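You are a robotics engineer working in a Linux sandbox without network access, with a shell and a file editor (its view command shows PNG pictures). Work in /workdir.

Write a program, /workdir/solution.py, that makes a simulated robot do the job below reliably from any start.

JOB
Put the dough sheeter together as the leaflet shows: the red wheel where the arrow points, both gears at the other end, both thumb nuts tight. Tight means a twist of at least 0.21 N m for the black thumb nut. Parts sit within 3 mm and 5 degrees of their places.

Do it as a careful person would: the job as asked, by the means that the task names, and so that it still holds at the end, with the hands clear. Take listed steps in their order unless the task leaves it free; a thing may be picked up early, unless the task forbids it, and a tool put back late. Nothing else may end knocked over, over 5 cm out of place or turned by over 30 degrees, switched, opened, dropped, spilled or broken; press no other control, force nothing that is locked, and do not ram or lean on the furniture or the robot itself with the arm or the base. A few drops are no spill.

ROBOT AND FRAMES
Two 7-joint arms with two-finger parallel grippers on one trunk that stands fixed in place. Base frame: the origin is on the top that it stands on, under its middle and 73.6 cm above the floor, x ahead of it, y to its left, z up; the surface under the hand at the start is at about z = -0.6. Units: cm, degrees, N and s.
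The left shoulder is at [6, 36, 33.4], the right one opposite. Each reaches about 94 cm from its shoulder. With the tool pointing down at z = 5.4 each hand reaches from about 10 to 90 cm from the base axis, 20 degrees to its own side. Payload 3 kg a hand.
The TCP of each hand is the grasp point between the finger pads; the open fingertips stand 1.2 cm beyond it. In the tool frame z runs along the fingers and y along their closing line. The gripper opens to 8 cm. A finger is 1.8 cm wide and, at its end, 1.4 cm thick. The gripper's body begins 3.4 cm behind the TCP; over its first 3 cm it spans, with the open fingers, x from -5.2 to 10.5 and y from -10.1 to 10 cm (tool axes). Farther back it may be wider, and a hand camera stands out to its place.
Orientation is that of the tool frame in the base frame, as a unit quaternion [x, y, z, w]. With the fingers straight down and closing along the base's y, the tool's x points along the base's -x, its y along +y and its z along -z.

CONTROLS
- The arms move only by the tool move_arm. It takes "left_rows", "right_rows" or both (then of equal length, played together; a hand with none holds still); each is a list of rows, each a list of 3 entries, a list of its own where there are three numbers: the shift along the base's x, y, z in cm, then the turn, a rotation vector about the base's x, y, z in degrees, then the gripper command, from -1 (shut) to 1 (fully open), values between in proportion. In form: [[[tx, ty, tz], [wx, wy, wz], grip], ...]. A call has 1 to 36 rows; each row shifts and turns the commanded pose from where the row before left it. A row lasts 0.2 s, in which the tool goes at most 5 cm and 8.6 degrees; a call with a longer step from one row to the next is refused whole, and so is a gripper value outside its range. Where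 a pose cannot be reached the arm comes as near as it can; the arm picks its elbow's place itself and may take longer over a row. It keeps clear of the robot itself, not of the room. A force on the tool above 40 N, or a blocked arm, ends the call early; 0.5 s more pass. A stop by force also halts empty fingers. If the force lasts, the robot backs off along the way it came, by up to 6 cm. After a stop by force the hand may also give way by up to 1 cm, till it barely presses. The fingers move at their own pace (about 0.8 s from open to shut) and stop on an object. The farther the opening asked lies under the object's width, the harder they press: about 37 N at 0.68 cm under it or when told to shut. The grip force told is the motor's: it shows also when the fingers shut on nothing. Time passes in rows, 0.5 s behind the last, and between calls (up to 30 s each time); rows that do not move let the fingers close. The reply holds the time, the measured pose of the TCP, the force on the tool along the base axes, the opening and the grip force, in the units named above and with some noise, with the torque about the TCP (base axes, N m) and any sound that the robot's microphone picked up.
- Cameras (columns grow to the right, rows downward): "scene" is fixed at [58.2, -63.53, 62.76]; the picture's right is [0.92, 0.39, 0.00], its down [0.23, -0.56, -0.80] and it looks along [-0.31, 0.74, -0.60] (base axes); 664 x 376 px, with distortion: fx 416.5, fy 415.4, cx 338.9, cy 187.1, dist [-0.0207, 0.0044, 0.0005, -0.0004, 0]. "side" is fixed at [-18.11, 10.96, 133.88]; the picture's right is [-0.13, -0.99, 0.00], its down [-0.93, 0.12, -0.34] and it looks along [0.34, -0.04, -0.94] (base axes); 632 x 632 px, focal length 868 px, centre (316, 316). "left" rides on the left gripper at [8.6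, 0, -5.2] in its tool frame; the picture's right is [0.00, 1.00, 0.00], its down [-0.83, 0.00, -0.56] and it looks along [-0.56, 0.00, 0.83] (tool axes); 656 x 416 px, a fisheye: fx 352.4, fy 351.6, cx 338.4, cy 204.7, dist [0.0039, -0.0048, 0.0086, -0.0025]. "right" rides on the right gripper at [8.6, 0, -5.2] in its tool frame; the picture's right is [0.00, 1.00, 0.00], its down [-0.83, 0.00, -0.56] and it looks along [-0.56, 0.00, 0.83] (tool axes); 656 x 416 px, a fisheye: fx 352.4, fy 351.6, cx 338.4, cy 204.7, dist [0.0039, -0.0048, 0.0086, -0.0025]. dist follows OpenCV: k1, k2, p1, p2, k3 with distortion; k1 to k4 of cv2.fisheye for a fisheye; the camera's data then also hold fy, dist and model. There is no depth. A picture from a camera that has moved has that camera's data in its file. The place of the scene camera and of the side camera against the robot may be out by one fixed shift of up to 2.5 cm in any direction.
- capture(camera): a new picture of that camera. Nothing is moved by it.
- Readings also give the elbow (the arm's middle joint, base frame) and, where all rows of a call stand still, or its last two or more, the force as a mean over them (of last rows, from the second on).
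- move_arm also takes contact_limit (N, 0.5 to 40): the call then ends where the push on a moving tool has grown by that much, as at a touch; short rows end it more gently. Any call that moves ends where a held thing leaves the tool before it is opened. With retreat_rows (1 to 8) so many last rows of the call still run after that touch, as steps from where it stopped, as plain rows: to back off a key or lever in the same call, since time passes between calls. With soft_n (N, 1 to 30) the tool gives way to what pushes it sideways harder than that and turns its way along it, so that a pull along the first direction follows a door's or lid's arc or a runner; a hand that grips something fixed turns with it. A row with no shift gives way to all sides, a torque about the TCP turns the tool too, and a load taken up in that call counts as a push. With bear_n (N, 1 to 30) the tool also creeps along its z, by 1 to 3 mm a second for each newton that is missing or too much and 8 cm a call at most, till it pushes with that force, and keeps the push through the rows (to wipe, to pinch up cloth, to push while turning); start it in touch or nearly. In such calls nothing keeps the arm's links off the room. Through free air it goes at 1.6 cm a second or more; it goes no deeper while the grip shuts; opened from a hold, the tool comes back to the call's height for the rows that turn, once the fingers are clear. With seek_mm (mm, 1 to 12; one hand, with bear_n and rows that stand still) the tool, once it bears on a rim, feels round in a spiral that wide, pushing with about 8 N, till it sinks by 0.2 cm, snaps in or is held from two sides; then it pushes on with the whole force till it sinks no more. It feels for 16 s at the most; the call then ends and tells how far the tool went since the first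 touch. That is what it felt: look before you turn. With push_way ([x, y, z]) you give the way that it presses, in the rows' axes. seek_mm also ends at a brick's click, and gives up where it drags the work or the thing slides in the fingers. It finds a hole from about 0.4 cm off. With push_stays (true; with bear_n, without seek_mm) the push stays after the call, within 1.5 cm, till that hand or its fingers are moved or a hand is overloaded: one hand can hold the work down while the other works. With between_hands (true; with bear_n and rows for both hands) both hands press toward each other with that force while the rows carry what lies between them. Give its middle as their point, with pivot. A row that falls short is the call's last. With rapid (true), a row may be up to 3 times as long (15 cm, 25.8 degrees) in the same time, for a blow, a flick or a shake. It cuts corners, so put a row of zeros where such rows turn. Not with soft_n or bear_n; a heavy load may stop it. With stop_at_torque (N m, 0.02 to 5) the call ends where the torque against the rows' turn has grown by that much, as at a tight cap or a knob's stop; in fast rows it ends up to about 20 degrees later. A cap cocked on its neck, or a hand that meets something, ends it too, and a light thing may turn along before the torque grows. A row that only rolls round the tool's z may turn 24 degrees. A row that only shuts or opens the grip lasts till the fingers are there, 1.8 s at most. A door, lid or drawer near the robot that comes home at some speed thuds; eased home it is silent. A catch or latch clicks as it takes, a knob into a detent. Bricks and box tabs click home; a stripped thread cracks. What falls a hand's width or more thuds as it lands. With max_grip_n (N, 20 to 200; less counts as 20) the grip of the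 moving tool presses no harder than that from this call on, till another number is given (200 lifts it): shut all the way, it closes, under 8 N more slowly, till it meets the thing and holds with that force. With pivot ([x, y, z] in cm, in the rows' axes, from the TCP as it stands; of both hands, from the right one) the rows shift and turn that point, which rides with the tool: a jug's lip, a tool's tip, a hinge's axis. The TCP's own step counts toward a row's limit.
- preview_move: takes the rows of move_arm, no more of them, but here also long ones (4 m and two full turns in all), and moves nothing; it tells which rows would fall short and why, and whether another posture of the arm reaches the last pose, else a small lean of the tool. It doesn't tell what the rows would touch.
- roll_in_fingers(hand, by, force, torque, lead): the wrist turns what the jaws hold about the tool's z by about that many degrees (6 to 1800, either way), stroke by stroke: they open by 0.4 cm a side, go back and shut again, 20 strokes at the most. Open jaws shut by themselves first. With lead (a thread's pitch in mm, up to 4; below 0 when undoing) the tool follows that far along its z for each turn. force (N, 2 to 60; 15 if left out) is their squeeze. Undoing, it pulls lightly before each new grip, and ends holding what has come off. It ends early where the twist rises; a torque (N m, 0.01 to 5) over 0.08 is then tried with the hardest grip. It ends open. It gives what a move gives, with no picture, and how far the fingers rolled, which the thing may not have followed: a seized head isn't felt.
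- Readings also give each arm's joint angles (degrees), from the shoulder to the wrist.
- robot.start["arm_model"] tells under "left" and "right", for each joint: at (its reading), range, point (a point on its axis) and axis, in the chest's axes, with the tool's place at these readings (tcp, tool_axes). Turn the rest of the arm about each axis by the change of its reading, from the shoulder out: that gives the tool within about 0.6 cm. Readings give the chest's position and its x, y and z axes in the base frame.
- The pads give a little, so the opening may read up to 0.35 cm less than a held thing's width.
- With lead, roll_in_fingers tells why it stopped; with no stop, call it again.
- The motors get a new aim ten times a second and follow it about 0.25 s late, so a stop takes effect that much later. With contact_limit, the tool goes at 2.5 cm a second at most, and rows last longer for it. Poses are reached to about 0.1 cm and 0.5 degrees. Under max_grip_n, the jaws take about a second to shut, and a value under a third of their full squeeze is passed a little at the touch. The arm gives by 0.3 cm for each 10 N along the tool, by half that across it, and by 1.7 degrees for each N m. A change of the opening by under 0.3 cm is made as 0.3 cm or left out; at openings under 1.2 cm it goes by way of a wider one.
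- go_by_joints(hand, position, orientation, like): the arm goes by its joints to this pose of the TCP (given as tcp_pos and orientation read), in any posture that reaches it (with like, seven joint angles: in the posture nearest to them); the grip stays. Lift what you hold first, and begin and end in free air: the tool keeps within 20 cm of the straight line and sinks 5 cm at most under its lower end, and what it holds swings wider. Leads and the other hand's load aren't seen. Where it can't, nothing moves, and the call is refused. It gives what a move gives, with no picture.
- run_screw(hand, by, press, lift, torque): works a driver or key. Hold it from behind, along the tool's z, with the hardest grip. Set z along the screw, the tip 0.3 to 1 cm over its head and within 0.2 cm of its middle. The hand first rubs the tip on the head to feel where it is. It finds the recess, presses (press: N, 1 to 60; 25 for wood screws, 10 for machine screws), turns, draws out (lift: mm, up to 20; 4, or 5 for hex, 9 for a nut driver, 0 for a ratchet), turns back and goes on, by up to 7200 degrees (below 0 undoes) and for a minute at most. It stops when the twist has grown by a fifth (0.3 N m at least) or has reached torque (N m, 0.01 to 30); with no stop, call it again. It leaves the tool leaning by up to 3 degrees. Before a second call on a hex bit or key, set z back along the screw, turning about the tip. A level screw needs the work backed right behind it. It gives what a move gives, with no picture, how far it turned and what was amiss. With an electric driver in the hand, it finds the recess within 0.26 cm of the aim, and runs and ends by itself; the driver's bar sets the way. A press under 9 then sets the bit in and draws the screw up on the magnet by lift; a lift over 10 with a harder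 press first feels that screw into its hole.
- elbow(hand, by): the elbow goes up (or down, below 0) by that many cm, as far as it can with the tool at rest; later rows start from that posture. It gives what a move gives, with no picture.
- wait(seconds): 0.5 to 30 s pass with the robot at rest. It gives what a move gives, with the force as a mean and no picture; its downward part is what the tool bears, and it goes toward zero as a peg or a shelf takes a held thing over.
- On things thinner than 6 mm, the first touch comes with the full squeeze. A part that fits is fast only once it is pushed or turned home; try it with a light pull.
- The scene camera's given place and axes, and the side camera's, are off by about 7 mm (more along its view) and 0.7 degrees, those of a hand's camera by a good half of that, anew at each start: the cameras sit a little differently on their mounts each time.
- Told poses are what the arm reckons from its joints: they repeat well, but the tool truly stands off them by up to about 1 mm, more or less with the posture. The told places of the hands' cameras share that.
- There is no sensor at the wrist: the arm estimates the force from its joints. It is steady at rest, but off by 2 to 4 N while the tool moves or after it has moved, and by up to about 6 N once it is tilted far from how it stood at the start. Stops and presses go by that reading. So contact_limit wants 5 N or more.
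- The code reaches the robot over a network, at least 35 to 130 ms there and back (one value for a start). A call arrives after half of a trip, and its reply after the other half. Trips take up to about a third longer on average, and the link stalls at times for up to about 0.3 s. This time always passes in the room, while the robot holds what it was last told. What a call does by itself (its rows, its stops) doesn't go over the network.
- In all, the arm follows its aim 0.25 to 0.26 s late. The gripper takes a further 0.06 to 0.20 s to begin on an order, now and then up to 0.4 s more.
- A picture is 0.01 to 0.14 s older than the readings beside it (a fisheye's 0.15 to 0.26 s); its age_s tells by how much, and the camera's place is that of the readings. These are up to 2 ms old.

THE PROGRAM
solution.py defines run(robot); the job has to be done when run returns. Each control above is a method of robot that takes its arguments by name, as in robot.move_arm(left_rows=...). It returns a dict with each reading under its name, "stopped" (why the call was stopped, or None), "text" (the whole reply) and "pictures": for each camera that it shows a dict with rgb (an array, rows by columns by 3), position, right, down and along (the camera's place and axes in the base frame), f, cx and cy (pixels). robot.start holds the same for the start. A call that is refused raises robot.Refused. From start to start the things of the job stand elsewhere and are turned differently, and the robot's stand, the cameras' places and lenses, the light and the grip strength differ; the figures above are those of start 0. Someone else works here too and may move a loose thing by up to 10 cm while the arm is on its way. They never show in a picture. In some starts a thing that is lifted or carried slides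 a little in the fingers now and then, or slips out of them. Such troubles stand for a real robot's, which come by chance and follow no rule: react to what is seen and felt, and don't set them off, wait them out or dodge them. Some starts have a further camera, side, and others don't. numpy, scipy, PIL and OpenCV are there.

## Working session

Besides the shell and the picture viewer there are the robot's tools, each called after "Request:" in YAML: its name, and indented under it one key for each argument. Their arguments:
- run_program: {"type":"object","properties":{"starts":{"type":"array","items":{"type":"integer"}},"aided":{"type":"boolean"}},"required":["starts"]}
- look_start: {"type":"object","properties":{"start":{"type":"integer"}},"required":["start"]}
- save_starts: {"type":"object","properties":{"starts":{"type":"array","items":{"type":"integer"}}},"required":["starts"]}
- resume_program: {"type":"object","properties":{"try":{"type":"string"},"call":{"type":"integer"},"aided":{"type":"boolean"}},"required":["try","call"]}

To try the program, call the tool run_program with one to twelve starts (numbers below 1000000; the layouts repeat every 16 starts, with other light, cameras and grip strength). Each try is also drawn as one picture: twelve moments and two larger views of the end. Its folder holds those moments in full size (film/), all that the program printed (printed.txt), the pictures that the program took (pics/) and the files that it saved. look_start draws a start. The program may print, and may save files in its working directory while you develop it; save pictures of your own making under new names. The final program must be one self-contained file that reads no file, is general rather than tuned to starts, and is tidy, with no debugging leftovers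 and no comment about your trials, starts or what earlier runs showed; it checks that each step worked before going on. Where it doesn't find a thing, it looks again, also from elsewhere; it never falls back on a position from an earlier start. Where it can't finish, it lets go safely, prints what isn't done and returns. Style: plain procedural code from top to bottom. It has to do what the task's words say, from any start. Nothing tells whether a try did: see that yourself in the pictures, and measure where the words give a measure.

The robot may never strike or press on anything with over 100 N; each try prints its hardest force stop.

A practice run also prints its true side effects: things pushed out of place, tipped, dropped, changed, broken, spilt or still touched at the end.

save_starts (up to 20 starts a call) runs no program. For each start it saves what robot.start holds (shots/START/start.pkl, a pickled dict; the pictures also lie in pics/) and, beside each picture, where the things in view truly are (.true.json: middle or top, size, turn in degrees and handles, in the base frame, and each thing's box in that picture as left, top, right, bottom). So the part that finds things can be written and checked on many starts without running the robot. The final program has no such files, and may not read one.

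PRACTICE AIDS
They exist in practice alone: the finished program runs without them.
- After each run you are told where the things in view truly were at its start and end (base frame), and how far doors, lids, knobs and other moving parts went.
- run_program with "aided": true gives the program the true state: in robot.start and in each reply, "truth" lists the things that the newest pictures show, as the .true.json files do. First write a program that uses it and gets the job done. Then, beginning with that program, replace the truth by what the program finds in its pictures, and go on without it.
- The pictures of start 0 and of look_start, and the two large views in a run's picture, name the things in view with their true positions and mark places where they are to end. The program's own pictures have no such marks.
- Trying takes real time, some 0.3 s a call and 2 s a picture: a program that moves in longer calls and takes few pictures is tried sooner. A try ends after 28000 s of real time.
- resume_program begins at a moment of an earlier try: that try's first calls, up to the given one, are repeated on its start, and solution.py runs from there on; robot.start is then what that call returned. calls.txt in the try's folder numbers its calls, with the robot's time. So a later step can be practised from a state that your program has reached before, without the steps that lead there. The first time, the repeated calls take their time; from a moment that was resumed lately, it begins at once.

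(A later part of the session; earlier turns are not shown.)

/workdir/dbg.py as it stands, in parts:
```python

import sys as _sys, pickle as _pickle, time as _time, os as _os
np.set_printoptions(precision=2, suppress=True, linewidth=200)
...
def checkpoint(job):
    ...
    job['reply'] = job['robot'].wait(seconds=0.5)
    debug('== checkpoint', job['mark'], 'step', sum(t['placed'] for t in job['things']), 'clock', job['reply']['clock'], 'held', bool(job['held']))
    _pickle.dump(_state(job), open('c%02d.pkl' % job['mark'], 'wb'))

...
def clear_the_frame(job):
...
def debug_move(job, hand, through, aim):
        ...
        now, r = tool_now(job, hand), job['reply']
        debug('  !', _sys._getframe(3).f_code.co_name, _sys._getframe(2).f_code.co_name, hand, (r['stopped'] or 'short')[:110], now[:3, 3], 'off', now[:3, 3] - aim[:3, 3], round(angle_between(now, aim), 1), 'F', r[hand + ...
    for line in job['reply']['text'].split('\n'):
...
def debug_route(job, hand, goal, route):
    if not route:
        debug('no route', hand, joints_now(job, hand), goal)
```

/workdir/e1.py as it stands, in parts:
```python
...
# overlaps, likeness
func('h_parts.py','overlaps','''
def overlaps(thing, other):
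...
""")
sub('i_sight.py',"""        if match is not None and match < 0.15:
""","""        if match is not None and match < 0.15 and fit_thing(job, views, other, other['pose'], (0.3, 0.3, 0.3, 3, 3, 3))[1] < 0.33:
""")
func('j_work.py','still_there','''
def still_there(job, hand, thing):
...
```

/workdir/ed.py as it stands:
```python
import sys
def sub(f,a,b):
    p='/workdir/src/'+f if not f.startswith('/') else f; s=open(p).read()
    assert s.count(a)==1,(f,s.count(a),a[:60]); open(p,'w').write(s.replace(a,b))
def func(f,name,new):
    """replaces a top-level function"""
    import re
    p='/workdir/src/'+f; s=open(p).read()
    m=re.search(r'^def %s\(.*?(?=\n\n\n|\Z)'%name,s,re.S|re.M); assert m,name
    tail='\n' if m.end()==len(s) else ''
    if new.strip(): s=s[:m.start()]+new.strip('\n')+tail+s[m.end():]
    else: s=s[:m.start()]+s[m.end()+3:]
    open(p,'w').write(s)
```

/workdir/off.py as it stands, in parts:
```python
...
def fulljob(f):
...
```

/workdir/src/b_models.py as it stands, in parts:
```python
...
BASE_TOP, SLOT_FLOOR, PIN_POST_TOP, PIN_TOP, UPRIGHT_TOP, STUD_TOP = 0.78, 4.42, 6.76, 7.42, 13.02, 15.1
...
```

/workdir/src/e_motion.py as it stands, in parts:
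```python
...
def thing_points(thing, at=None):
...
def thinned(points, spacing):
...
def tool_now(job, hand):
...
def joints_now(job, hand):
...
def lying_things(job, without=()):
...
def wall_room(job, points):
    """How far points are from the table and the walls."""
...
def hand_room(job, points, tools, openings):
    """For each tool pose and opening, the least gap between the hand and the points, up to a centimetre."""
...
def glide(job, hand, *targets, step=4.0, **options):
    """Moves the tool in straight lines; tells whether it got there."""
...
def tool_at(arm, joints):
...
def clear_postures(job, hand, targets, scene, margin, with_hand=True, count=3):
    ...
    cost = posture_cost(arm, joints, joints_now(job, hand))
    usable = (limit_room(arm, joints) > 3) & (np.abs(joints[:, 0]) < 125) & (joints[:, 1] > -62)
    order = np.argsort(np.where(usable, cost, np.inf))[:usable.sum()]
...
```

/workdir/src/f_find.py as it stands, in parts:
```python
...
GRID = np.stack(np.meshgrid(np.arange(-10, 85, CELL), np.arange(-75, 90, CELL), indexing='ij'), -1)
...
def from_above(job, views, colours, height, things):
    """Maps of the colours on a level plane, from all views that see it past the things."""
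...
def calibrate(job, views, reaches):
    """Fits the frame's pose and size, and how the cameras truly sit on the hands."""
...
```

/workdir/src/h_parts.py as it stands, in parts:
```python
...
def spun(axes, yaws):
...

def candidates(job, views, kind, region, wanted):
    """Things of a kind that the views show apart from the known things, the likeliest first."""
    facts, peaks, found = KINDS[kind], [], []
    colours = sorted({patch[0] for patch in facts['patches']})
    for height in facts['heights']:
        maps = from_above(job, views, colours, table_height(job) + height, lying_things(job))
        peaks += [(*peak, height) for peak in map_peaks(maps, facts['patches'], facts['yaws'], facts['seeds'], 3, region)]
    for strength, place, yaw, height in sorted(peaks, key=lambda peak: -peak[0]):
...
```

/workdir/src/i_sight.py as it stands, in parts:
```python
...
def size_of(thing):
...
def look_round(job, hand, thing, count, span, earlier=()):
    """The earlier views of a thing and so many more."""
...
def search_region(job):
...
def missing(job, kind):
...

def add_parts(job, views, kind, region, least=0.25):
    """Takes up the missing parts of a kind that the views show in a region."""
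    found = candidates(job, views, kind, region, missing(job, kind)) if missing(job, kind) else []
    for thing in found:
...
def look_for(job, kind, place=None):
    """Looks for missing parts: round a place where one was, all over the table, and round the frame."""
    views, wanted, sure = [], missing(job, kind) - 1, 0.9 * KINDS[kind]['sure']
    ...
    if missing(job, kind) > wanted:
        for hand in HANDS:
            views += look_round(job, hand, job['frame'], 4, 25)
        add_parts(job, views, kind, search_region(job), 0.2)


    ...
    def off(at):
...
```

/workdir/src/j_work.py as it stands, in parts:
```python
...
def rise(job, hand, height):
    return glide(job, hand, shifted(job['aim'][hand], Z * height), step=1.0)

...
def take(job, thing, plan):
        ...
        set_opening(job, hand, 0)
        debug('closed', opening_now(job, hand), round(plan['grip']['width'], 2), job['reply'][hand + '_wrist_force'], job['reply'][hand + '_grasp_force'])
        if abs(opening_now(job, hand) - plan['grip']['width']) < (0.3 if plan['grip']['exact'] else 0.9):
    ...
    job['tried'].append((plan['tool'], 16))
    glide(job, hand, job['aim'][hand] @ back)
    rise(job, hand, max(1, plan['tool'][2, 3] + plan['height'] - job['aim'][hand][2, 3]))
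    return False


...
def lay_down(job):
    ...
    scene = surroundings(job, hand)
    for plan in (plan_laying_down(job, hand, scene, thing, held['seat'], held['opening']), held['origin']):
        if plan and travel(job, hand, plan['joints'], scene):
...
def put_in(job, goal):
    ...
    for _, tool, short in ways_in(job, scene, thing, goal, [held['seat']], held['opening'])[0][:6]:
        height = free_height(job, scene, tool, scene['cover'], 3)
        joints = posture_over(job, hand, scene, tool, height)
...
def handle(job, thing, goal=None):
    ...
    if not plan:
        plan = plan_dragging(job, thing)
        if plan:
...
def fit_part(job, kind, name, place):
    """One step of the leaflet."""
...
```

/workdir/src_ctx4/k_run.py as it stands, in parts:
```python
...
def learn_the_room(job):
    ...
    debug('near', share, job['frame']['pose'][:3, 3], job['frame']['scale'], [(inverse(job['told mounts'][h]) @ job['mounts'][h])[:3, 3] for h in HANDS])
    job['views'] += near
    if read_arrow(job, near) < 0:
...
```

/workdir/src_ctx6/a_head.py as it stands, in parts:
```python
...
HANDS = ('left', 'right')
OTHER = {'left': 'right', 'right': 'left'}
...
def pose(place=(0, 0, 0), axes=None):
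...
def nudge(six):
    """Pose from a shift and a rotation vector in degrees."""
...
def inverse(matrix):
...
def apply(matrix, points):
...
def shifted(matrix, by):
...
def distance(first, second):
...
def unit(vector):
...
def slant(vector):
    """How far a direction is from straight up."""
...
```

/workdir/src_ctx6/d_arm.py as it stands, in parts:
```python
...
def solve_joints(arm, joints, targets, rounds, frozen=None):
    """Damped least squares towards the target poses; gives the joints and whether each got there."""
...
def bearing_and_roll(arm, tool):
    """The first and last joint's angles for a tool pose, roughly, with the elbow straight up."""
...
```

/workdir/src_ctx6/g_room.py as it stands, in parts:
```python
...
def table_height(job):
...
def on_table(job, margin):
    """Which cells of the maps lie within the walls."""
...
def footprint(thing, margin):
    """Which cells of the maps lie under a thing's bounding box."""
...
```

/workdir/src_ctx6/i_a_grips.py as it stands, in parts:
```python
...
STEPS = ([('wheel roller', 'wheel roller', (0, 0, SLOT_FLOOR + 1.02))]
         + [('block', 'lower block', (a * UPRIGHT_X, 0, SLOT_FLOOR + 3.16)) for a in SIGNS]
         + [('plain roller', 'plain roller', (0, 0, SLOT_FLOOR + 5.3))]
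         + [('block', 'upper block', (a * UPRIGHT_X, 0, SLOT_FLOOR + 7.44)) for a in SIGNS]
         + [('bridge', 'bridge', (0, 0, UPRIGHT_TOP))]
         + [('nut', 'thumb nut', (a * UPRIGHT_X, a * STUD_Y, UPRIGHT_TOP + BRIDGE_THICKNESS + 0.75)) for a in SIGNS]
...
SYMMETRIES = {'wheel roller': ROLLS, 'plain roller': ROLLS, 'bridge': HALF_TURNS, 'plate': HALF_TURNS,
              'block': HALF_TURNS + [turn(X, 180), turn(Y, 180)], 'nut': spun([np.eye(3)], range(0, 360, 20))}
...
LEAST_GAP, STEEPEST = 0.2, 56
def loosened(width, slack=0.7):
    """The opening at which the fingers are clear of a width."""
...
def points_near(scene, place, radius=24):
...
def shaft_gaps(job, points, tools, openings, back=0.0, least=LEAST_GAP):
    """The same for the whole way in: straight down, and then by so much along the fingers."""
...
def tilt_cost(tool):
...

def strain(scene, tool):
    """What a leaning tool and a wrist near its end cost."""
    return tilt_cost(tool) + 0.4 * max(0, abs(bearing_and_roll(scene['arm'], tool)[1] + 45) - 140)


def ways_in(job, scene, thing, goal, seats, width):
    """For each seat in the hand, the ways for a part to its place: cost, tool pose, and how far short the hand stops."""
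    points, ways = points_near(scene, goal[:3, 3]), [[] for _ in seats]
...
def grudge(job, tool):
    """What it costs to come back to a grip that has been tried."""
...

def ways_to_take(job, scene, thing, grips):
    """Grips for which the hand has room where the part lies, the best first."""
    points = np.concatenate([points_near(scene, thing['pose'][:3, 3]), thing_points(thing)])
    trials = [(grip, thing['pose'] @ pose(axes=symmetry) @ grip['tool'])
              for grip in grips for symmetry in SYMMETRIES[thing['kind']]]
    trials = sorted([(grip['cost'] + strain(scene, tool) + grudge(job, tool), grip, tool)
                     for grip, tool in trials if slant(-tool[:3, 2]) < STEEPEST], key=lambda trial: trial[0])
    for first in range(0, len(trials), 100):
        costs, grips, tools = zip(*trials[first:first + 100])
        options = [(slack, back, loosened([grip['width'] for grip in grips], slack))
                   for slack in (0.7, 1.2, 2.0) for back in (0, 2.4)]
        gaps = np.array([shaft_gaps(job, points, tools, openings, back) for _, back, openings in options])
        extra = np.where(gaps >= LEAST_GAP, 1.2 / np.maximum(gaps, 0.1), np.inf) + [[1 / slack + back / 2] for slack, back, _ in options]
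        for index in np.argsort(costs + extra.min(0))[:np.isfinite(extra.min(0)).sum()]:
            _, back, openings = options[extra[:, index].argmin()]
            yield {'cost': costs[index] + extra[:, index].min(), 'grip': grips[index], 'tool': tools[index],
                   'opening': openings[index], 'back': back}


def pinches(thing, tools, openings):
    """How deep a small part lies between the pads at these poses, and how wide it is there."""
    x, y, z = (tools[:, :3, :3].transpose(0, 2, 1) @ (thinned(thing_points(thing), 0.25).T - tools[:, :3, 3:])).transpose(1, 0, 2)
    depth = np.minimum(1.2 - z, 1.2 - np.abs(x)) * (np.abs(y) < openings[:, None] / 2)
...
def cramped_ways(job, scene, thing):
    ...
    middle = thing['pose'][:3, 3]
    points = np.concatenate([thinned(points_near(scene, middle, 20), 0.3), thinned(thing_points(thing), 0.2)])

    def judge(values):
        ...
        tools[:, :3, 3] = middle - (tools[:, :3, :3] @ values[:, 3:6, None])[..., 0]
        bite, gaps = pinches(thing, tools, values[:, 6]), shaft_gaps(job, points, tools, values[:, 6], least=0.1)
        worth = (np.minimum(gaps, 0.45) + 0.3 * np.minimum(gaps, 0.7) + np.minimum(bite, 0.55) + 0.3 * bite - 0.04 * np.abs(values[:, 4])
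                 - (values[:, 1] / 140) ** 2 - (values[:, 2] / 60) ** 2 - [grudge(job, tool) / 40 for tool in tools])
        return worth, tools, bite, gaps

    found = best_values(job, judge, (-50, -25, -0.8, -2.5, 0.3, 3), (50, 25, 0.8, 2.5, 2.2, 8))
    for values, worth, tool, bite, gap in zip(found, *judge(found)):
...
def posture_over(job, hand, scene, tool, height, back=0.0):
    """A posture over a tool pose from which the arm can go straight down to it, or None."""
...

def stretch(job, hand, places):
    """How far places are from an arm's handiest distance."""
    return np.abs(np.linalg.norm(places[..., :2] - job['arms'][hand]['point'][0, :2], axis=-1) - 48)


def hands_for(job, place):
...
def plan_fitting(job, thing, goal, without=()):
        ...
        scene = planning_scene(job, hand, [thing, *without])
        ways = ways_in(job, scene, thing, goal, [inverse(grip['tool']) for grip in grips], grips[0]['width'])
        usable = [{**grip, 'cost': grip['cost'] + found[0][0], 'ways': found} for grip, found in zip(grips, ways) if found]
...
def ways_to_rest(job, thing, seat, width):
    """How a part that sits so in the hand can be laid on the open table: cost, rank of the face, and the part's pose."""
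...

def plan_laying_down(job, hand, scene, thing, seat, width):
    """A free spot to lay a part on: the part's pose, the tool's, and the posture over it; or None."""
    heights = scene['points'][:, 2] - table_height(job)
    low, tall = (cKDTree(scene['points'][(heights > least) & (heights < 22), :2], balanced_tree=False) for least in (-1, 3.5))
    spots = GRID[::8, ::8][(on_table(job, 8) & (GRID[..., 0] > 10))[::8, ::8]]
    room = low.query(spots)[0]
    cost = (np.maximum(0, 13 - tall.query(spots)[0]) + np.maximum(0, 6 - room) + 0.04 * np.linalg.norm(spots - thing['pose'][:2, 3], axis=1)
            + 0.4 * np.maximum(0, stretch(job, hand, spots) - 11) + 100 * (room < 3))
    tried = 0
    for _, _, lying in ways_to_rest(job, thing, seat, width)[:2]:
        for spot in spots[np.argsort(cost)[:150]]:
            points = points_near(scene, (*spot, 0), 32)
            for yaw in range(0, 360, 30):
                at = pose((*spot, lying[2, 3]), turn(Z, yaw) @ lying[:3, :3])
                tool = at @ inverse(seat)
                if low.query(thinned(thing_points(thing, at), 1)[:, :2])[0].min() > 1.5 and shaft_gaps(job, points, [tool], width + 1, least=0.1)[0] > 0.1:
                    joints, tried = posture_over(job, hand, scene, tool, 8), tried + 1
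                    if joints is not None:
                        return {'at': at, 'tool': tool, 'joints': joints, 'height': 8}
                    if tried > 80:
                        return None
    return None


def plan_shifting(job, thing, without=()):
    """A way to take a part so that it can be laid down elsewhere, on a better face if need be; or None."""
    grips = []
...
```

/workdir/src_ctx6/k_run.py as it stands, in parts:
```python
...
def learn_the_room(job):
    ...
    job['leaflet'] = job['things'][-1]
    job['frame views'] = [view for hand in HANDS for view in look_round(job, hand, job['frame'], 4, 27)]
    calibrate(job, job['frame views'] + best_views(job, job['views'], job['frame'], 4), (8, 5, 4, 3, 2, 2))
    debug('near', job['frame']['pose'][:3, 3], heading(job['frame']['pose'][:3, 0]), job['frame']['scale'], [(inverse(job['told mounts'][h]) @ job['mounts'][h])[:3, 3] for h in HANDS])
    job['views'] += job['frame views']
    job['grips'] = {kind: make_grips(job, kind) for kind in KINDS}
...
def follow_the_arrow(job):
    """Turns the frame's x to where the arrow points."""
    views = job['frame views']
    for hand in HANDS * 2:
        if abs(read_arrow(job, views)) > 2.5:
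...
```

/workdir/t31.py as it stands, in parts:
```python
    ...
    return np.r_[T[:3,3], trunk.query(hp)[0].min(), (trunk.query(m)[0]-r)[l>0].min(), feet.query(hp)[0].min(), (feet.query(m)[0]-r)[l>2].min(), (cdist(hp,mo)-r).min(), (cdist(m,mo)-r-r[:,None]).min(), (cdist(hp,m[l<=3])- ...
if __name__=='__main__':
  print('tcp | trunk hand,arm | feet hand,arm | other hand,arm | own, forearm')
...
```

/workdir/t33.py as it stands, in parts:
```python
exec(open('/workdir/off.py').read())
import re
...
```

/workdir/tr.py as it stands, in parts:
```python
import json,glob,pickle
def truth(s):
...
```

```bash
cd /workdir && export OMP_NUM_THREADS=1 && cat > e2.py <<'E'
from ed import *
G='i_a_grips.py'
func(G,'strain','''
def strain(scene, tool):
    """What a leaning tool costs, more if it points away from the arm, and a wrist near its end."""
    outward = unit((tool[:3, 3] - scene['arm']['point'][0])[:2]) @ tool[:2, 2]
    return (tilt_cost(tool) + 6 * max(0, outward - 0.25)
            + 0.4 * max(0, abs(bearing_and_roll(scene['arm'], tool)[1] + 45) - 140))
''')
func(G,'ways_in','''
def ways_in(job, scene, thing, goal, seats, width, spare=0.0):
    """For each seat in the hand, the ways for a part to its place: cost, tool pose, and how far short the hand stops.

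    A block slides down the rest of its slot. spare is room for the seat to turn out otherwise.
    """
    points, ways, least = points_near(scene, goal[:3, 3]), [[] for _ in seats], LEAST_GAP - 0.1 + spare / 3
    trials = [(index, goal @ pose(axes=symmetry) @ inverse(seat))
              for index, seat in enumerate(seats) for symmetry in SYMMETRIES[thing['kind']]]
    trials = [(index, tool) for index, tool in trials
              if slant(-tool[:3, 2]) < 48 - 10 * spare and not ('roller' in thing['kind'] and abs(tool[2, 1]) > 0.14)]
    slot = UPRIGHT_TOP * thing['scale'] + table_height(job) - goal[2, 3]
    for short in np.arange(slot - 0.1 - 2 * spare, 0, -0.3).tolist()[::-1] if thing['kind'] == 'block' else [0]:
        if trials:
            gaps = shaft_gaps(job, points, [shifted(tool, Z * short) for _, tool in trials], loosened(width), least=least)
            for (index, tool), gap in zip(trials, gaps):
                if gap >= least:
                    ways[index].append((strain(scene, tool) + short + 1.2 / gap, tool, short))
            trials = [trial for trial, gap in zip(trials, gaps) if gap < 0.35]
    return [sorted(found, key=lambda way: way[0]) for found in ways]
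''')
sub(G,"for grip in grips], grips[0]['width'])","for grip in grips], grips[0]['width'], 0.3)")
func(G,'ways_to_take','''
def ways_to_take(job, scene, thing, grips):
    """Grips for which the hand has room where the part lies, open and shut, the best first."""
    others = points_near(scene, thing['pose'][:3, 3])
    points = np.concatenate([others, thing_points(thing)])
    trials = [(grip, thing['pose'] @ pose(axes=symmetry) @ grip['tool'])
              for grip in grips for symmetry in SYMMETRIES[thing['kind']]]
    trials = sorted([(grip['cost'] + strain(scene, tool) + grudge(job, tool), grip, tool)
                     for grip, tool in trials if slant(-tool[:3, 2]) < STEEPEST], key=lambda trial: trial[0])
    for first in range(0, len(trials), 100):
        costs, grips, tools = zip(*trials[first:first + 100])
        widths = [grip['width'] for grip in grips]
        options = [(slack, back, loosened(widths, slack)) for slack in (0.7, 1.2, 2.0) for back in (0, 2.4)]
        gaps = np.minimum([shaft_gaps(job, points, tools, openings, back) for _, back, openings in options],
                          shaft_gaps(job, others, tools, widths))
        extra = (np.where(gaps >= LEAST_GAP, 1.2 / np.maximum(gaps, 0.1), np.inf)
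                 + [[1 / slack + back / 2] for slack, back, _ in options])
        for index in np.argsort(costs + extra.min(0))[:np.isfinite(extra.min(0)).sum()]:
            _, back, openings = options[extra[:, index].argmin()]
            yield {'cost': costs[index] + extra[:, index].min(), 'grip': grips[index], 'tool': tools[index],
                   'opening': openings[index], 'back': back}
''')
sub(G,"""    points = np.concatenate([thinned(points_near(scene, middle, 20), 0.3), thinned(thing_points(thing), 0.2)])
""","""    others, beside = (thinned(points_near(scene, middle, radius), 0.3) for radius in (20, 9))
    points = np.concatenate([others, thinned(thing_points(thing), 0.2)])
""")
sub(G,"""shaft_gaps(job, points, tools, values[:, 6], least=0.1)
""","""shaft_gaps(job, points, tools, values[:, 6], least=0.1)
        for closing in (0.5, 1):
            free = gaps >= 0.1
            openings = values[free, 6] + closing * (2.2 - values[free, 6])
            gaps[free] = np.clip(shaft_gaps(job, beside, tools[free], openings, least=0.1), 0.1, gaps[free])
""")
func(G,'free_height','''
def free_height(scene, tool, cover, least):
    """How far over a pose the hand, with what it holds, is in free air, or else has the most room."""
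    heights = np.arange(least, 24, 1.5)
    rooms = scene['tree'].query(apply(tool, cover) + heights[:, None, None] * Z, distance_upper_bound=2.4)[0].min(1)
    return heights[np.argmax(np.minimum(rooms, 3) - 0.03 * heights)]
''')
func(G,'plan_laying_down','''
def plan_laying_down(job, hand, scene, thing, seat, width):
    """A free spot for a part, best one that both arms reach: the part's pose, the tool's, and a posture over it; or None."""
    heights = scene['points'][:, 2] - table_height(job)
    low, tall = (cKDTree(scene['points'][(heights > least) & (heights < 22), :2], balanced_tree=False) for least in (-1, 3.5))
    spots = GRID[::8, ::8][(on_table(job, 9) & (GRID[..., 0] > 15))[::8, ::8]]
    room, walls = low.query(spots)[0], wall_room(job, np.c_[spots, np.full(len(spots), 50)])
    cost = (np.maximum(0, 13 - np.minimum(tall.query(spots)[0], walls - 2)) + np.maximum(0, 6 - room) + 100 * (room < 3)
            + 0.04 * np.linalg.norm(spots - thing['pose'][:2, 3], axis=1) + 0.3 * np.maximum(0, 24 - spots[:, 0])
            + sum(0.5 * np.maximum(0, stretch(job, side, spots) - (15 if side == hand else 19)) for side in HANDS))
    tried = 0
    for _, _, lying in ways_to_rest(job, thing, seat, width)[:2]:
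        for spot in spots[np.argsort(cost)[:300]]:
            points = points_near(scene, (*spot, 0), 32)
            poses = [pose((*spot, lying[2, 3]), axes) for axes in spun([lying[:3, :3]], range(0, 360, 30))]
            for at in sorted(poses, key=lambda at: strain(scene, at @ inverse(seat))):
                tool = at @ inverse(seat)
                if (low.query(thinned(thing_points(thing, at), 1)[:, :2])[0].min() > 1.5 and hand_room(job, points, [tool], width + 2)[0] > 0.9
                        and shaft_gaps(job, points, [tool], width + 1, least=0.1)[0] > 0.1):
                    joints, tried = posture_over(job, hand, scene, tool, 8), tried + 1
                    if joints is not None:
                        return {'at': at, 'tool': tool, 'joints': joints, 'height': 8}
                    if tried > 80:
                        return None
    return None
''')
func(G,'stretch','''
def stretch(job, hand, places):
    """How far places are from an arm's handiest distance."""
    return np.abs(np.linalg.norm(places[..., :2] - job['arms'][hand]['point'][0, :2], axis=-1) - 52)
''')
import re
for f in (G,'j_work.py'):
    p='/workdir/src/'+f; s=open(p).read().replace('free_height(job, ','free_height('); open(p,'w').write(s)
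W='j_work.py'
sub(W,"""    return glide(job, hand, shifted(job['aim'][hand], Z * height), step=1.0)""","""    return glide(job, hand, shifted(job['aim'][hand], Z * height), step=0.7)""")
sub(W,"""    glide(job, hand, job['aim'][hand] @ back)
    rise(job, hand, max(1, plan['tool'][2, 3] + plan['height'] - job['aim'][hand][2, 3]))
    return False
""","""    out = job['aim'][hand] @ back
    glide(job, hand, out, shifted(out, Z * max(1, plan['tool'][2, 3] + plan['height'] - out[2, 3])), step=0.5, contact_limit=25)
    return False
""")
sub('k_run.py',"""    views = job['frame views']
""","""    views = job.pop('views')[-8:]
""")
sub('k_run.py',"""    job['frame views'] = [view for hand in HANDS for view in look_round(job, hand, job['frame'], 4, 27)]
    calibrate(job, job['frame views'] + best_views""","""    near = [view for hand in HANDS for view in look_round(job, hand, job['frame'], 4, 27)]
    calibrate(job, near + best_views""")
sub('k_run.py',"job['views'] += job['frame views']","job['views'] += near")
E
python3 e2.py && ./build.sh; echo 'def debug_route(*a): pass' >> off.py; grep -n "short" src/j_work.py; grep -n "job\['views'\]" src/*.py | cut -c1-120
```

```text
built 2488
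164:def push_home(job, tool, short):
168:    depth = tool_now(job, hand)[2, 3] - tool[2, 3] - (short or -0.2)
174:        if tool_now(job, hand)[2, 3] - tool[2, 3] < short + 0.25:
185:    for _, tool, short in ways_in(job, scene, thing, goal, [held['seat']], held['opening'])[0][:6]:
194:    debug('put in', thing['kind'], 'height', height, 'entry', round(entry, 2), 'short', short, 'tilt', round(slant(-tool[:3, 2])), joints)
199:        if start_thread(job, goal, entry) if thing['kind'] == 'nut' else push_home(job, tool, short):
208:        let_go(job, height - short)
src/f_find.py:17:    views = [view for view in job['views'] if view['hand'] == hand]
src/g_room.py:7:    views, best = job['views'], (0, None, None, None)
src/g_room.py:62:            views = best_views(job, job['views'], sheet, 6)
src/g_room.py:82:    grain = from_above(job, job['views'], ['grain'], table_height(job) + 1, job['things'])['grain']
src/g_room.py:123:        views = best_views(job, job['views'], rest, 6)
src/k_run.py:24:        job['views'] += survey(job, spread)
src/k_run.py:32:    wood = from_above(job, job['views'], ['wood'], table_height(job), job['things'])['wood']
src/k_run.py:37:    calibrate(job, near + best_views(job, job['views'], job['frame'], 4), (8, 5, 4, 3, 2, 2))
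src/k_run.py:39:    job['views'] += near
src/k_run.py:46:        add_parts(job, job['views'], kind, search_region(job))
```

```bash
cd /workdir && cat fake.py; ls runs/*/c01.pkl
```

```text
"""Kinematic stand-in for the robot, to test planning offline."""
import pickle,sys,numpy as np,time
from scipy.spatial.transform import Rotation
class Fake:
    class Refused(Exception): pass
    def __init__(s,S,start):
        s.S=S; s.start=pickle.load(open(f'/workdir/shots/{start}/start.pkl','rb')); s.arms={h:S.make_arm(s.start,h) for h in S.HANDS}
        s.q={h:np.array(s.start[h+'_joint angles'],float) for h in S.HANDS}; s.w={h:8. for h in S.HANDS}; s.calls=0
    def reply(s):
        r={'stopped':None,'clock':0,'text':''}; s.calls+=1
        for h in s.q:
            T=s.S.tool_at(s.arms[h],s.q[h]); r[h+'_tcp_pos']=T[:3,3]; r[h+'_orientation']=Rotation.from_matrix(T[:3,:3]).as_quat(); r[h+'_joint angles']=s.q[h].copy(); r[h+'_gripper_width']=s.w[h]
        return r
    def go_by_joints(s,hand,position,orientation,like): s.q[hand]=np.array(like); return s.reply()
    def capture(s,camera): return {'pictures':{camera:s.start['pictures'][camera]}}
runs/009_start3/c01.pkl
runs/018_start1/c01.pkl
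runs/018_start2/c01.pkl
runs/018_start5/c01.pkl
runs/018_start6/c01.pkl
runs/020_start0/c01.pkl
runs/020_start10/c01.pkl
runs/020_start11/c01.pkl
runs/020_start12/c01.pkl
runs/020_start14/c01.pkl
runs/020_start7/c01.pkl
runs/020_start8/c01.pkl
runs/020_start9/c01.pkl
```

```bash
cd /workdir && export OMP_NUM_THREADS=1 && cat > kin.py <<'E'
"""kin.py checkpoint...: runs the planning of the whole job with a kinematic stand-in."""
exec(open('/workdir/off.py').read())
class Fake:
    class Refused(Exception): pass
    def __init__(s,job):
        s.job=job; s.q={h:joints_now(job,h) for h in HANDS}; s.w={h:8. for h in HANDS}; s.calls=0; s.width=2
    def reply(s):
        r={'stopped':None,'clock':0,'text':''}; s.calls+=1
        for h in s.q:
            T=tool_at(s.job['arms'][h],s.q[h]); r[h+'_tcp_pos']=T[:3,3]; r[h+'_orientation']=Rotation.from_matrix(T[:3,:3]).as_quat(); r[h+'_joint angles']=s.q[h].copy(); r[h+'_gripper_width']=s.w[h]
            r[h+'_wrist_force']=r[h+'_moment']=r[h+'_grasp_force']=0
        return r
    def go_by_joints(s,hand,position,orientation,like): s.q[hand]=np.array(like); return s.reply()
    def move_arm(s,**k):
        hand='left' if 'left_rows' in k else 'right'; aim=s.job['aim'][hand]
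        for sh,sw,g in k[hand+'_rows']:
            aim=pose(aim[:3,3]+sh,nudge(np.r_[sh,sw])[:3,:3]@aim[:3,:3])
        s.q[hand]=solve_joints(s.job['arms'][hand],[s.q[hand]],aim,20)[0][0]; s.w[hand]=(g+1)*4 if g>-1 else s.width
        return s.reply()
VERB='-v' in sys.argv; LOG=[]
def debug(*w):
    if w[0] in('plan','no plan','laid','put in','dragging','no route','fail'): LOG.append(w)
    if VERB and w[0] in('plan','no plan','laid','put in','no route','fail','route'): print('%5.1f'%time.process_time(),*w)
def debug_route(job,hand,goal,route):
    if not route: debug('no route',hand,joints_now(job,hand),goal,sys._getframe(2).f_code.co_name)
    elif len(route)>4: debug('route',len(route))
def checkpoint(job): pass
def take_view(job,hand): return {'name':'x','tool':tool_now(job,hand),'hand':hand}
def inspect(job,thing):
    hand,span=hands_for(job,thing['pose'][:3,3])[0],21+size_of(thing)/2
    if len(look_round(job,hand,thing,2,span) or look_round(job,OTHER[hand],thing,2,span))<2: debug('fail','look')
    return True
def still_there(*a): return True
def find_seat(job,view,spread):
    if spread[0]>0.04: job['held']['seat']=nudge(job['chance'].normal(0,1,6)*(0.07,0.03,0.12,0.3,0.5,0.3))@job['held']['seat']
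def sight_in(job,local): return job['frame']['pose']@local@inverse(job['held']['seat'])
def seated(job,hand,thing):
    if len(look_round(job,hand,thing,2,20))<2: debug('fail','seatlook')
    thing['placed']=True; return True
def start_thread(*a): return True
def run_down(*a): pass
_take,_put=take,put_in
def take(job,thing,plan):
    job['robot'].width=plan['grip']['width']; ok=_take(job,thing,plan); ok or debug('fail','take'); return ok
def put_in(job,goal):
    ok=_put(job,goal); ok or debug('fail','put'); return ok
def simulate(job):
    job['robot']=Fake(job); job.setdefault('vain',[]); job.setdefault('tried',[]); LOG.clear(); t0=time.process_time()
    for t in job['things']: t.setdefault('tries',0)
    try:
        any(t['placed'] for t in job['things']) or clear_the_frame(job)
        for step in STEPS: fit_part(job,*step)
        res='OK'
    except RuntimeError as e: res=str(e)
    return '%s %.0fs plans %d noroute %d %s laid %s'%(res,time.process_time()-t0,sum(w[0]=='plan' for w in LOG),sum(w[0]=='no route' for w in LOG),[w[1] for w in LOG if w[0] in('fail','no plan')],[tuple(w[1][:2].round().astype(int).tolist()) for w in LOG if w[0]=='laid'])
if __name__=='__main__':
    for f in sys.argv[1:]:
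        if f[0]!='-': print(f,simulate(fulljob(f)),flush=True)
E
(python3 kin.py -v runs/020_start11/c01.pkl > v/k1.txt 2>&1 &) ; python3 kin.py -v runs/020_start14/c01.pkl 2>&1 | cut -c1-220; sleep 20; cut -c1-220 v/k1.txt
```

```text
  6.6 plan wheel roller left shift 9.8 tilt 0 [-2.92  0.    0.  ] 5.9 9.0 0
  6.9 laid [ 50.   -17.     2.21] [-0.   0.  -0.3]
  7.8 plan wheel roller right exact 5.6 tilt 0 [0.73 0.   0.  ] 5.9 7.5 0
  8.0 put in wheel roller height 15.0 entry 8.45 short 0 tilt 5 [ 60.28  10.92   0.   127.39   3.57  37.58 -35.24]
  9.8 plan block right exact 7.8 tilt 0 [0.   0.   0.85] 4.2 12.0 0
 10.0 put in block height 10.5 entry 6.36 short 3.3923797103835147 tilt 0 [  45.92   25.22   20.    109.05  -11.25   47.78 -111.22]
 11.5 plan block left exact 8.5 tilt 0 [0.   0.   0.85] 4.2 7.5 0
 11.6 put in block height 12.0 entry 6.36 short 3.3959403700274358 tilt 0 [ 46.76 -10.9    0.   153.91  -0.18  37.16  49.37]
 13.2 plan plain roller left exact 3.6 tilt 0 [-0.73  0.    0.  ] 5.9 7.5 0
 13.5 put in plain roller height 10.5 entry 4.28 short 0 tilt 0 [ 38.22 -20.8    0.   163.96  -0.23  36.92 -48.2 ]
 14.6 plan block right exact 18.3 tilt 20 [-0.    0.82  0.93] 4.2 10.5 0
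 15.1 put in block height 7.5 entry 2.2 short 1.0271261858198808 tilt 20 [  59.6    29.3     0.     97.42   17.89   65.75 -132.29]
 16.5 plan block right exact 19.3 tilt 30 [-0.    0.19  1.22] 4.2 7.5 0
 17.0 put in block height 7.5 entry 2.2 short 0.7306868454638027 tilt 30 [  -6.64   28.11   60.    119.37   -1.29   65.85 -127.83]
 18.5 plan bridge left exact 4.7 tilt 0 [-0.   0.   2.6] 3.3 7.5 0
 19.2 put in bridge height 4.5 entry 2.02 short 0 tilt 2 [ 39.67 -18.51   0.   162.46  -2.18  37.02 -45.99]
 20.9 plan nut right exact 5.9 tilt 0 [0.   0.   1.14] 4.8 7.5 0
 21.2 put in nut height 4.5 entry 1.27 short 0 tilt 1 [  66.03   21.57    0.    110.71    0.76   48.41 -107.56]
 23.1 plan nut left shift 6.8 tilt 13 [-0.34  0.    1.04] 4.8 7.5 0
 24.2 laid [ 50.   -17.     0.03] [-0.   0.  -0.3]
 25.9 plan nut right exact 5.6 tilt 0 [0.   0.   1.14] 4.8 7.5 0
 26.1 put in nut height 4.5 entry 1.27 short 0 tilt 1 [  66.05   21.58    0.    110.86    0.57   48.05 -107.47]
Traceback (most recent call last):
  File "/workdir/kin.py", line 58, in <module>
    if f[0]!='-': print(f,simulate(fulljob(f)),flush=True)
                          ~~~~~~~~^^^^^^^^^^^^
  File "/workdir/kin.py", line 52, in simulate
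    for step in STEPS: fit_part(job,*step)
                       ~~~~~~~~^^^^^^^^^^^
  File "<string>", line 2268, in fit_part
  File "<string>", line 1829, in look_for
TypeError: survey() takes 1 positional argument but 2 were given
```

```bash
cd /workdir && export OMP_NUM_THREADS=1 && pkill -f kin.py; sed -i "s/^def run_down(\*a): pass/def run_down(job,goal): job['held']=None/" kin.py; timeout 200 python3 -u kin.py -v runs/020_start11/c01.pkl 2>&1 | cut -c1-220
```

```text
  6.1 plan bridge left shift 8.7 tilt 6 [0.   0.   2.58] 8.0 7.5 0
  6.5 laid [ 42.   -19.    -0.08] [-0.   0.  -0.3]
 14.3 no route left [ 78.98  12.42   0.   118.84   9.57  63.77 -51.48] [ 74.77  81.22  80.    77.87 -96.71 146.18  -1.46] look_from
 20.0 no route left [ 78.98  12.42   0.   118.84   9.57  63.77 -51.48] [  74.42   81.62   80.     78.22 -105.92  143.94  -46.87] look_from
 22.0 plan wheel roller left shift 5.6 tilt 15 [1.44 0.   0.  ] 5.8 7.5 0
 25.8 laid [ 42.  -29.    2.8] [-0.   0.  -0.3]
 26.8 plan wheel roller right exact 5.4 tilt 0 [0.72 0.   0.  ] 5.8 7.5 0
 27.2 put in wheel roller height 15.0 entry 8.32 short 0 tilt 5 [ 50.83  -2.24   0.   144.28   4.43  34.22 -39.91]
 29.6 plan block right exact 20.4 tilt 30 [ 0.   -0.96  0.77] 4.2 10.5 0
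 29.8 put in block height 10.5 entry 6.27 short 2.408459379281588 tilt 30 [ 48.18  20.25   0.   113.13  24.62  68.48  37.15]
 31.9 plan block right exact 7.8 tilt 10 [-0.    0.15  0.84] 4.2 7.5 0
 32.2 put in block height 10.5 entry 6.27 short 2.7200134838295833 tilt 10 [ 47.02  -8.     0.   155.57 -17.55  26.49  65.33]
 33.9 plan plain roller left exact 3.6 tilt 1 [0. 0. 0.] 5.8 7.5 0
 34.1 put in plain roller height 9.0 entry 4.22 short 0 tilt 0 [ 69.29  -1.72 -20.   145.67  -0.41  35.67 -43.16]
 36.2 plan block right shift 4.0 tilt 10 [-0.1   0.    0.54] 4.7 15.0 0
 36.8 laid [ 42.   -29.     0.98] [-0.   0.  -0.3]
 38.1 plan block right exact 16.5 tilt 20 [-0.    0.82  0.93] 4.2 15.0 0
 38.2 put in block height 7.5 entry 2.17 short 0.7060881028856338 tilt 20 [  31.64   15.47   20.    119.28   12.99   58.01 -133.74]
 39.2 plan block right exact 6.0 tilt 0 [0.   0.   1.15] 4.2 7.5 0
 39.4 put in block height 7.5 entry 2.17 short 0.11764220743362919 tilt 1 [ 46.34  -8.87   0.   150.72  -0.58  37.74  49.86]
 40.5 plan bridge right exact 10.2 tilt 10 [-2.74  0.    2.56] 3.3 7.5 0
 40.7 put in bridge height 4.5 entry 1.99 short 0 tilt 11 [ 49.3   -5.47   0.   150.33  14.34  27.25 -50.12]
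 41.7 plan nut right exact 6.4 tilt 6 [0.   0.   1.14] 4.7 7.5 0
 41.9 put in nut height 4.5 entry 1.25 short 0 tilt 0 [ 58.04   7.63   0.   130.97  -0.59  41.53 -28.71]
 55.8 plan nut left shift -1.3 tilt 1 [-0.13 -0.46  1.33] 6.1 7.5 0
 56.2 laid [ 40.   -23.     0.64] [-0.   0.  -0.3]
 56.8 plan nut left exact 4.7 tilt 0 [0.   0.   0.84] 4.7 7.5 0
 56.9 put in nut height 4.5 entry 1.25 short 0 tilt 0 [ 52.96   6.93   0.   132.71   0.    40.25  20.  ]
 58.5 plan plate right exact 7.4 tilt 10 [5.19 0.16 2.42] 2.5 7.5 0
 58.8 put in plate height 10.5 entry 0.63 short 0 tilt 10 [  62.31    1.85    0.    140.46  -15.8    34.66 -101.84]
 60.3 plan plate left exact 7.4 tilt 10 [ 5.19 -0.16  2.42] 2.5 7.5 0
 60.7 put in plate height 10.5 entry 0.63 short 0 tilt 10 [  37.89    2.04    0.    137.11    7.33   49.29 -149.71]
runs/020_start11/c01.pkl OK 57s plans 15 noroute 2 [] laid [(42, -19), (42, -29), (42, -29), (40, -23)]
```

```bash
cd /workdir && export OMP_NUM_THREADS=1 && sed -i 's/ & (joints\[:, 1\] > -62)/ \& (np.abs(joints[:, 1] - 7) < 69)/' src/e_motion.py && ls runs/0[12]*/c01.pkl | grep -v start11 | timeout 560 xargs -P2 -n1 python3 -u kin.py 2>&1 | cut -c1-250
```

```text
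runs/018_start1/c01.pkl OK 22s plans 12 noroute 0 [] laid [(50, 21)]
runs/018_start5/c01.pkl OK 42s plans 12 noroute 0 [] laid [(18, 5)]
runs/018_start6/c01.pkl OK 31s plans 13 noroute 0 [] laid [(48, -23), (20, 1)]
runs/018_start2/c01.pkl OK 104s plans 14 noroute 0 [] laid [(42, -25), (48, 27), (44, -31)]
runs/020_start10/c01.pkl OK 47s plans 15 noroute 0 [] laid [(20, -3), (56, -19), (20, -11), (18, -11)]
runs/020_start12/c01.pkl OK 31s plans 13 noroute 0 [] laid [(18, 7), (18, -1)]
runs/020_start0/c01.pkl OK 85s plans 14 noroute 0 [] laid [(46, -33), (44, 13), (18, 15)]
runs/020_start14/c01.pkl OK 23s plans 12 noroute 0 [] laid [(50, -17)]
runs/020_start7/c01.pkl OK 30s plans 13 noroute 0 [] laid [(52, -17), (56, -19)]
runs/020_start9/c01.pkl OK 32s plans 12 noroute 0 [] laid [(46, -9)]
runs/020_start8/c01.pkl OK 63s plans 14 noroute 0 [] laid [(44, -27), (44, -29), (44, 19)]
```

```bash
cd /workdir && export OMP_NUM_THREADS=1 && cat > e3.py <<'E'
from ed import *
sub('h_parts.py','''def candidates(job, views, kind, region, wanted):
    """Things of a kind that the views show apart from the known things, the likeliest first."""''','''def candidates(job, views, kind, region, wanted, lift):
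    """Things of a kind that the views show apart from the known things, on the table or so much over it; the likeliest first."""''')
sub('h_parts.py',"""    for height in facts['heights']:
        maps = from_above(job, views, colours, table_height(job) + height, lying_things(job))
""","""    known = [thing for thing in lying_things(job) if not lift or thing['kind'] == kind]
    for height in np.add(facts['heights'], lift):
        maps = from_above(job, views, colours, table_height(job) + height, known)
""")
sub('i_sight.py',"def add_parts(job, views, kind, region, least=0.25):","def add_parts(job, views, kind, region, least=0.25, lift=0):")
sub('i_sight.py',"candidates(job, views, kind, region, missing(job, kind))","candidates(job, views, kind, region, missing(job, kind), lift)")
sub('i_sight.py',"""        for hand in HANDS:
            views += look_round(job, hand, job['frame'], 4, 25)
        add_parts(job, views, kind, search_region(job), 0.2)
""","""        near = [view for hand in HANDS for view in look_round(job, hand, job['frame'], 4, 25)]
        for lift in (0, 1, 4.5, 6, 7.5, 10, 11.5, 13, 14.5):
            add_parts(job, near, kind, footprint(job['frame'], 1), sure, lift)
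        add_parts(job, views + near, kind, search_region(job), 0.2)
""")
sub('i_sight.py','all over the table, and round the frame.','all over the table, and on the frame.')
sub('/workdir/dbg.py',"'held', bool(job['held']))","'MB', _resource.getrusage(0).ru_maxrss // 1024)")
sub('/workdir/dbg.py',"import sys as _sys,","import resource as _resource, sys as _sys,")
E
python3 e3.py && ./build.sh; df -h /workdir | tail -1
```

```text
built 2490
/dev/vda        252G  5.9G   76G   8% /
```

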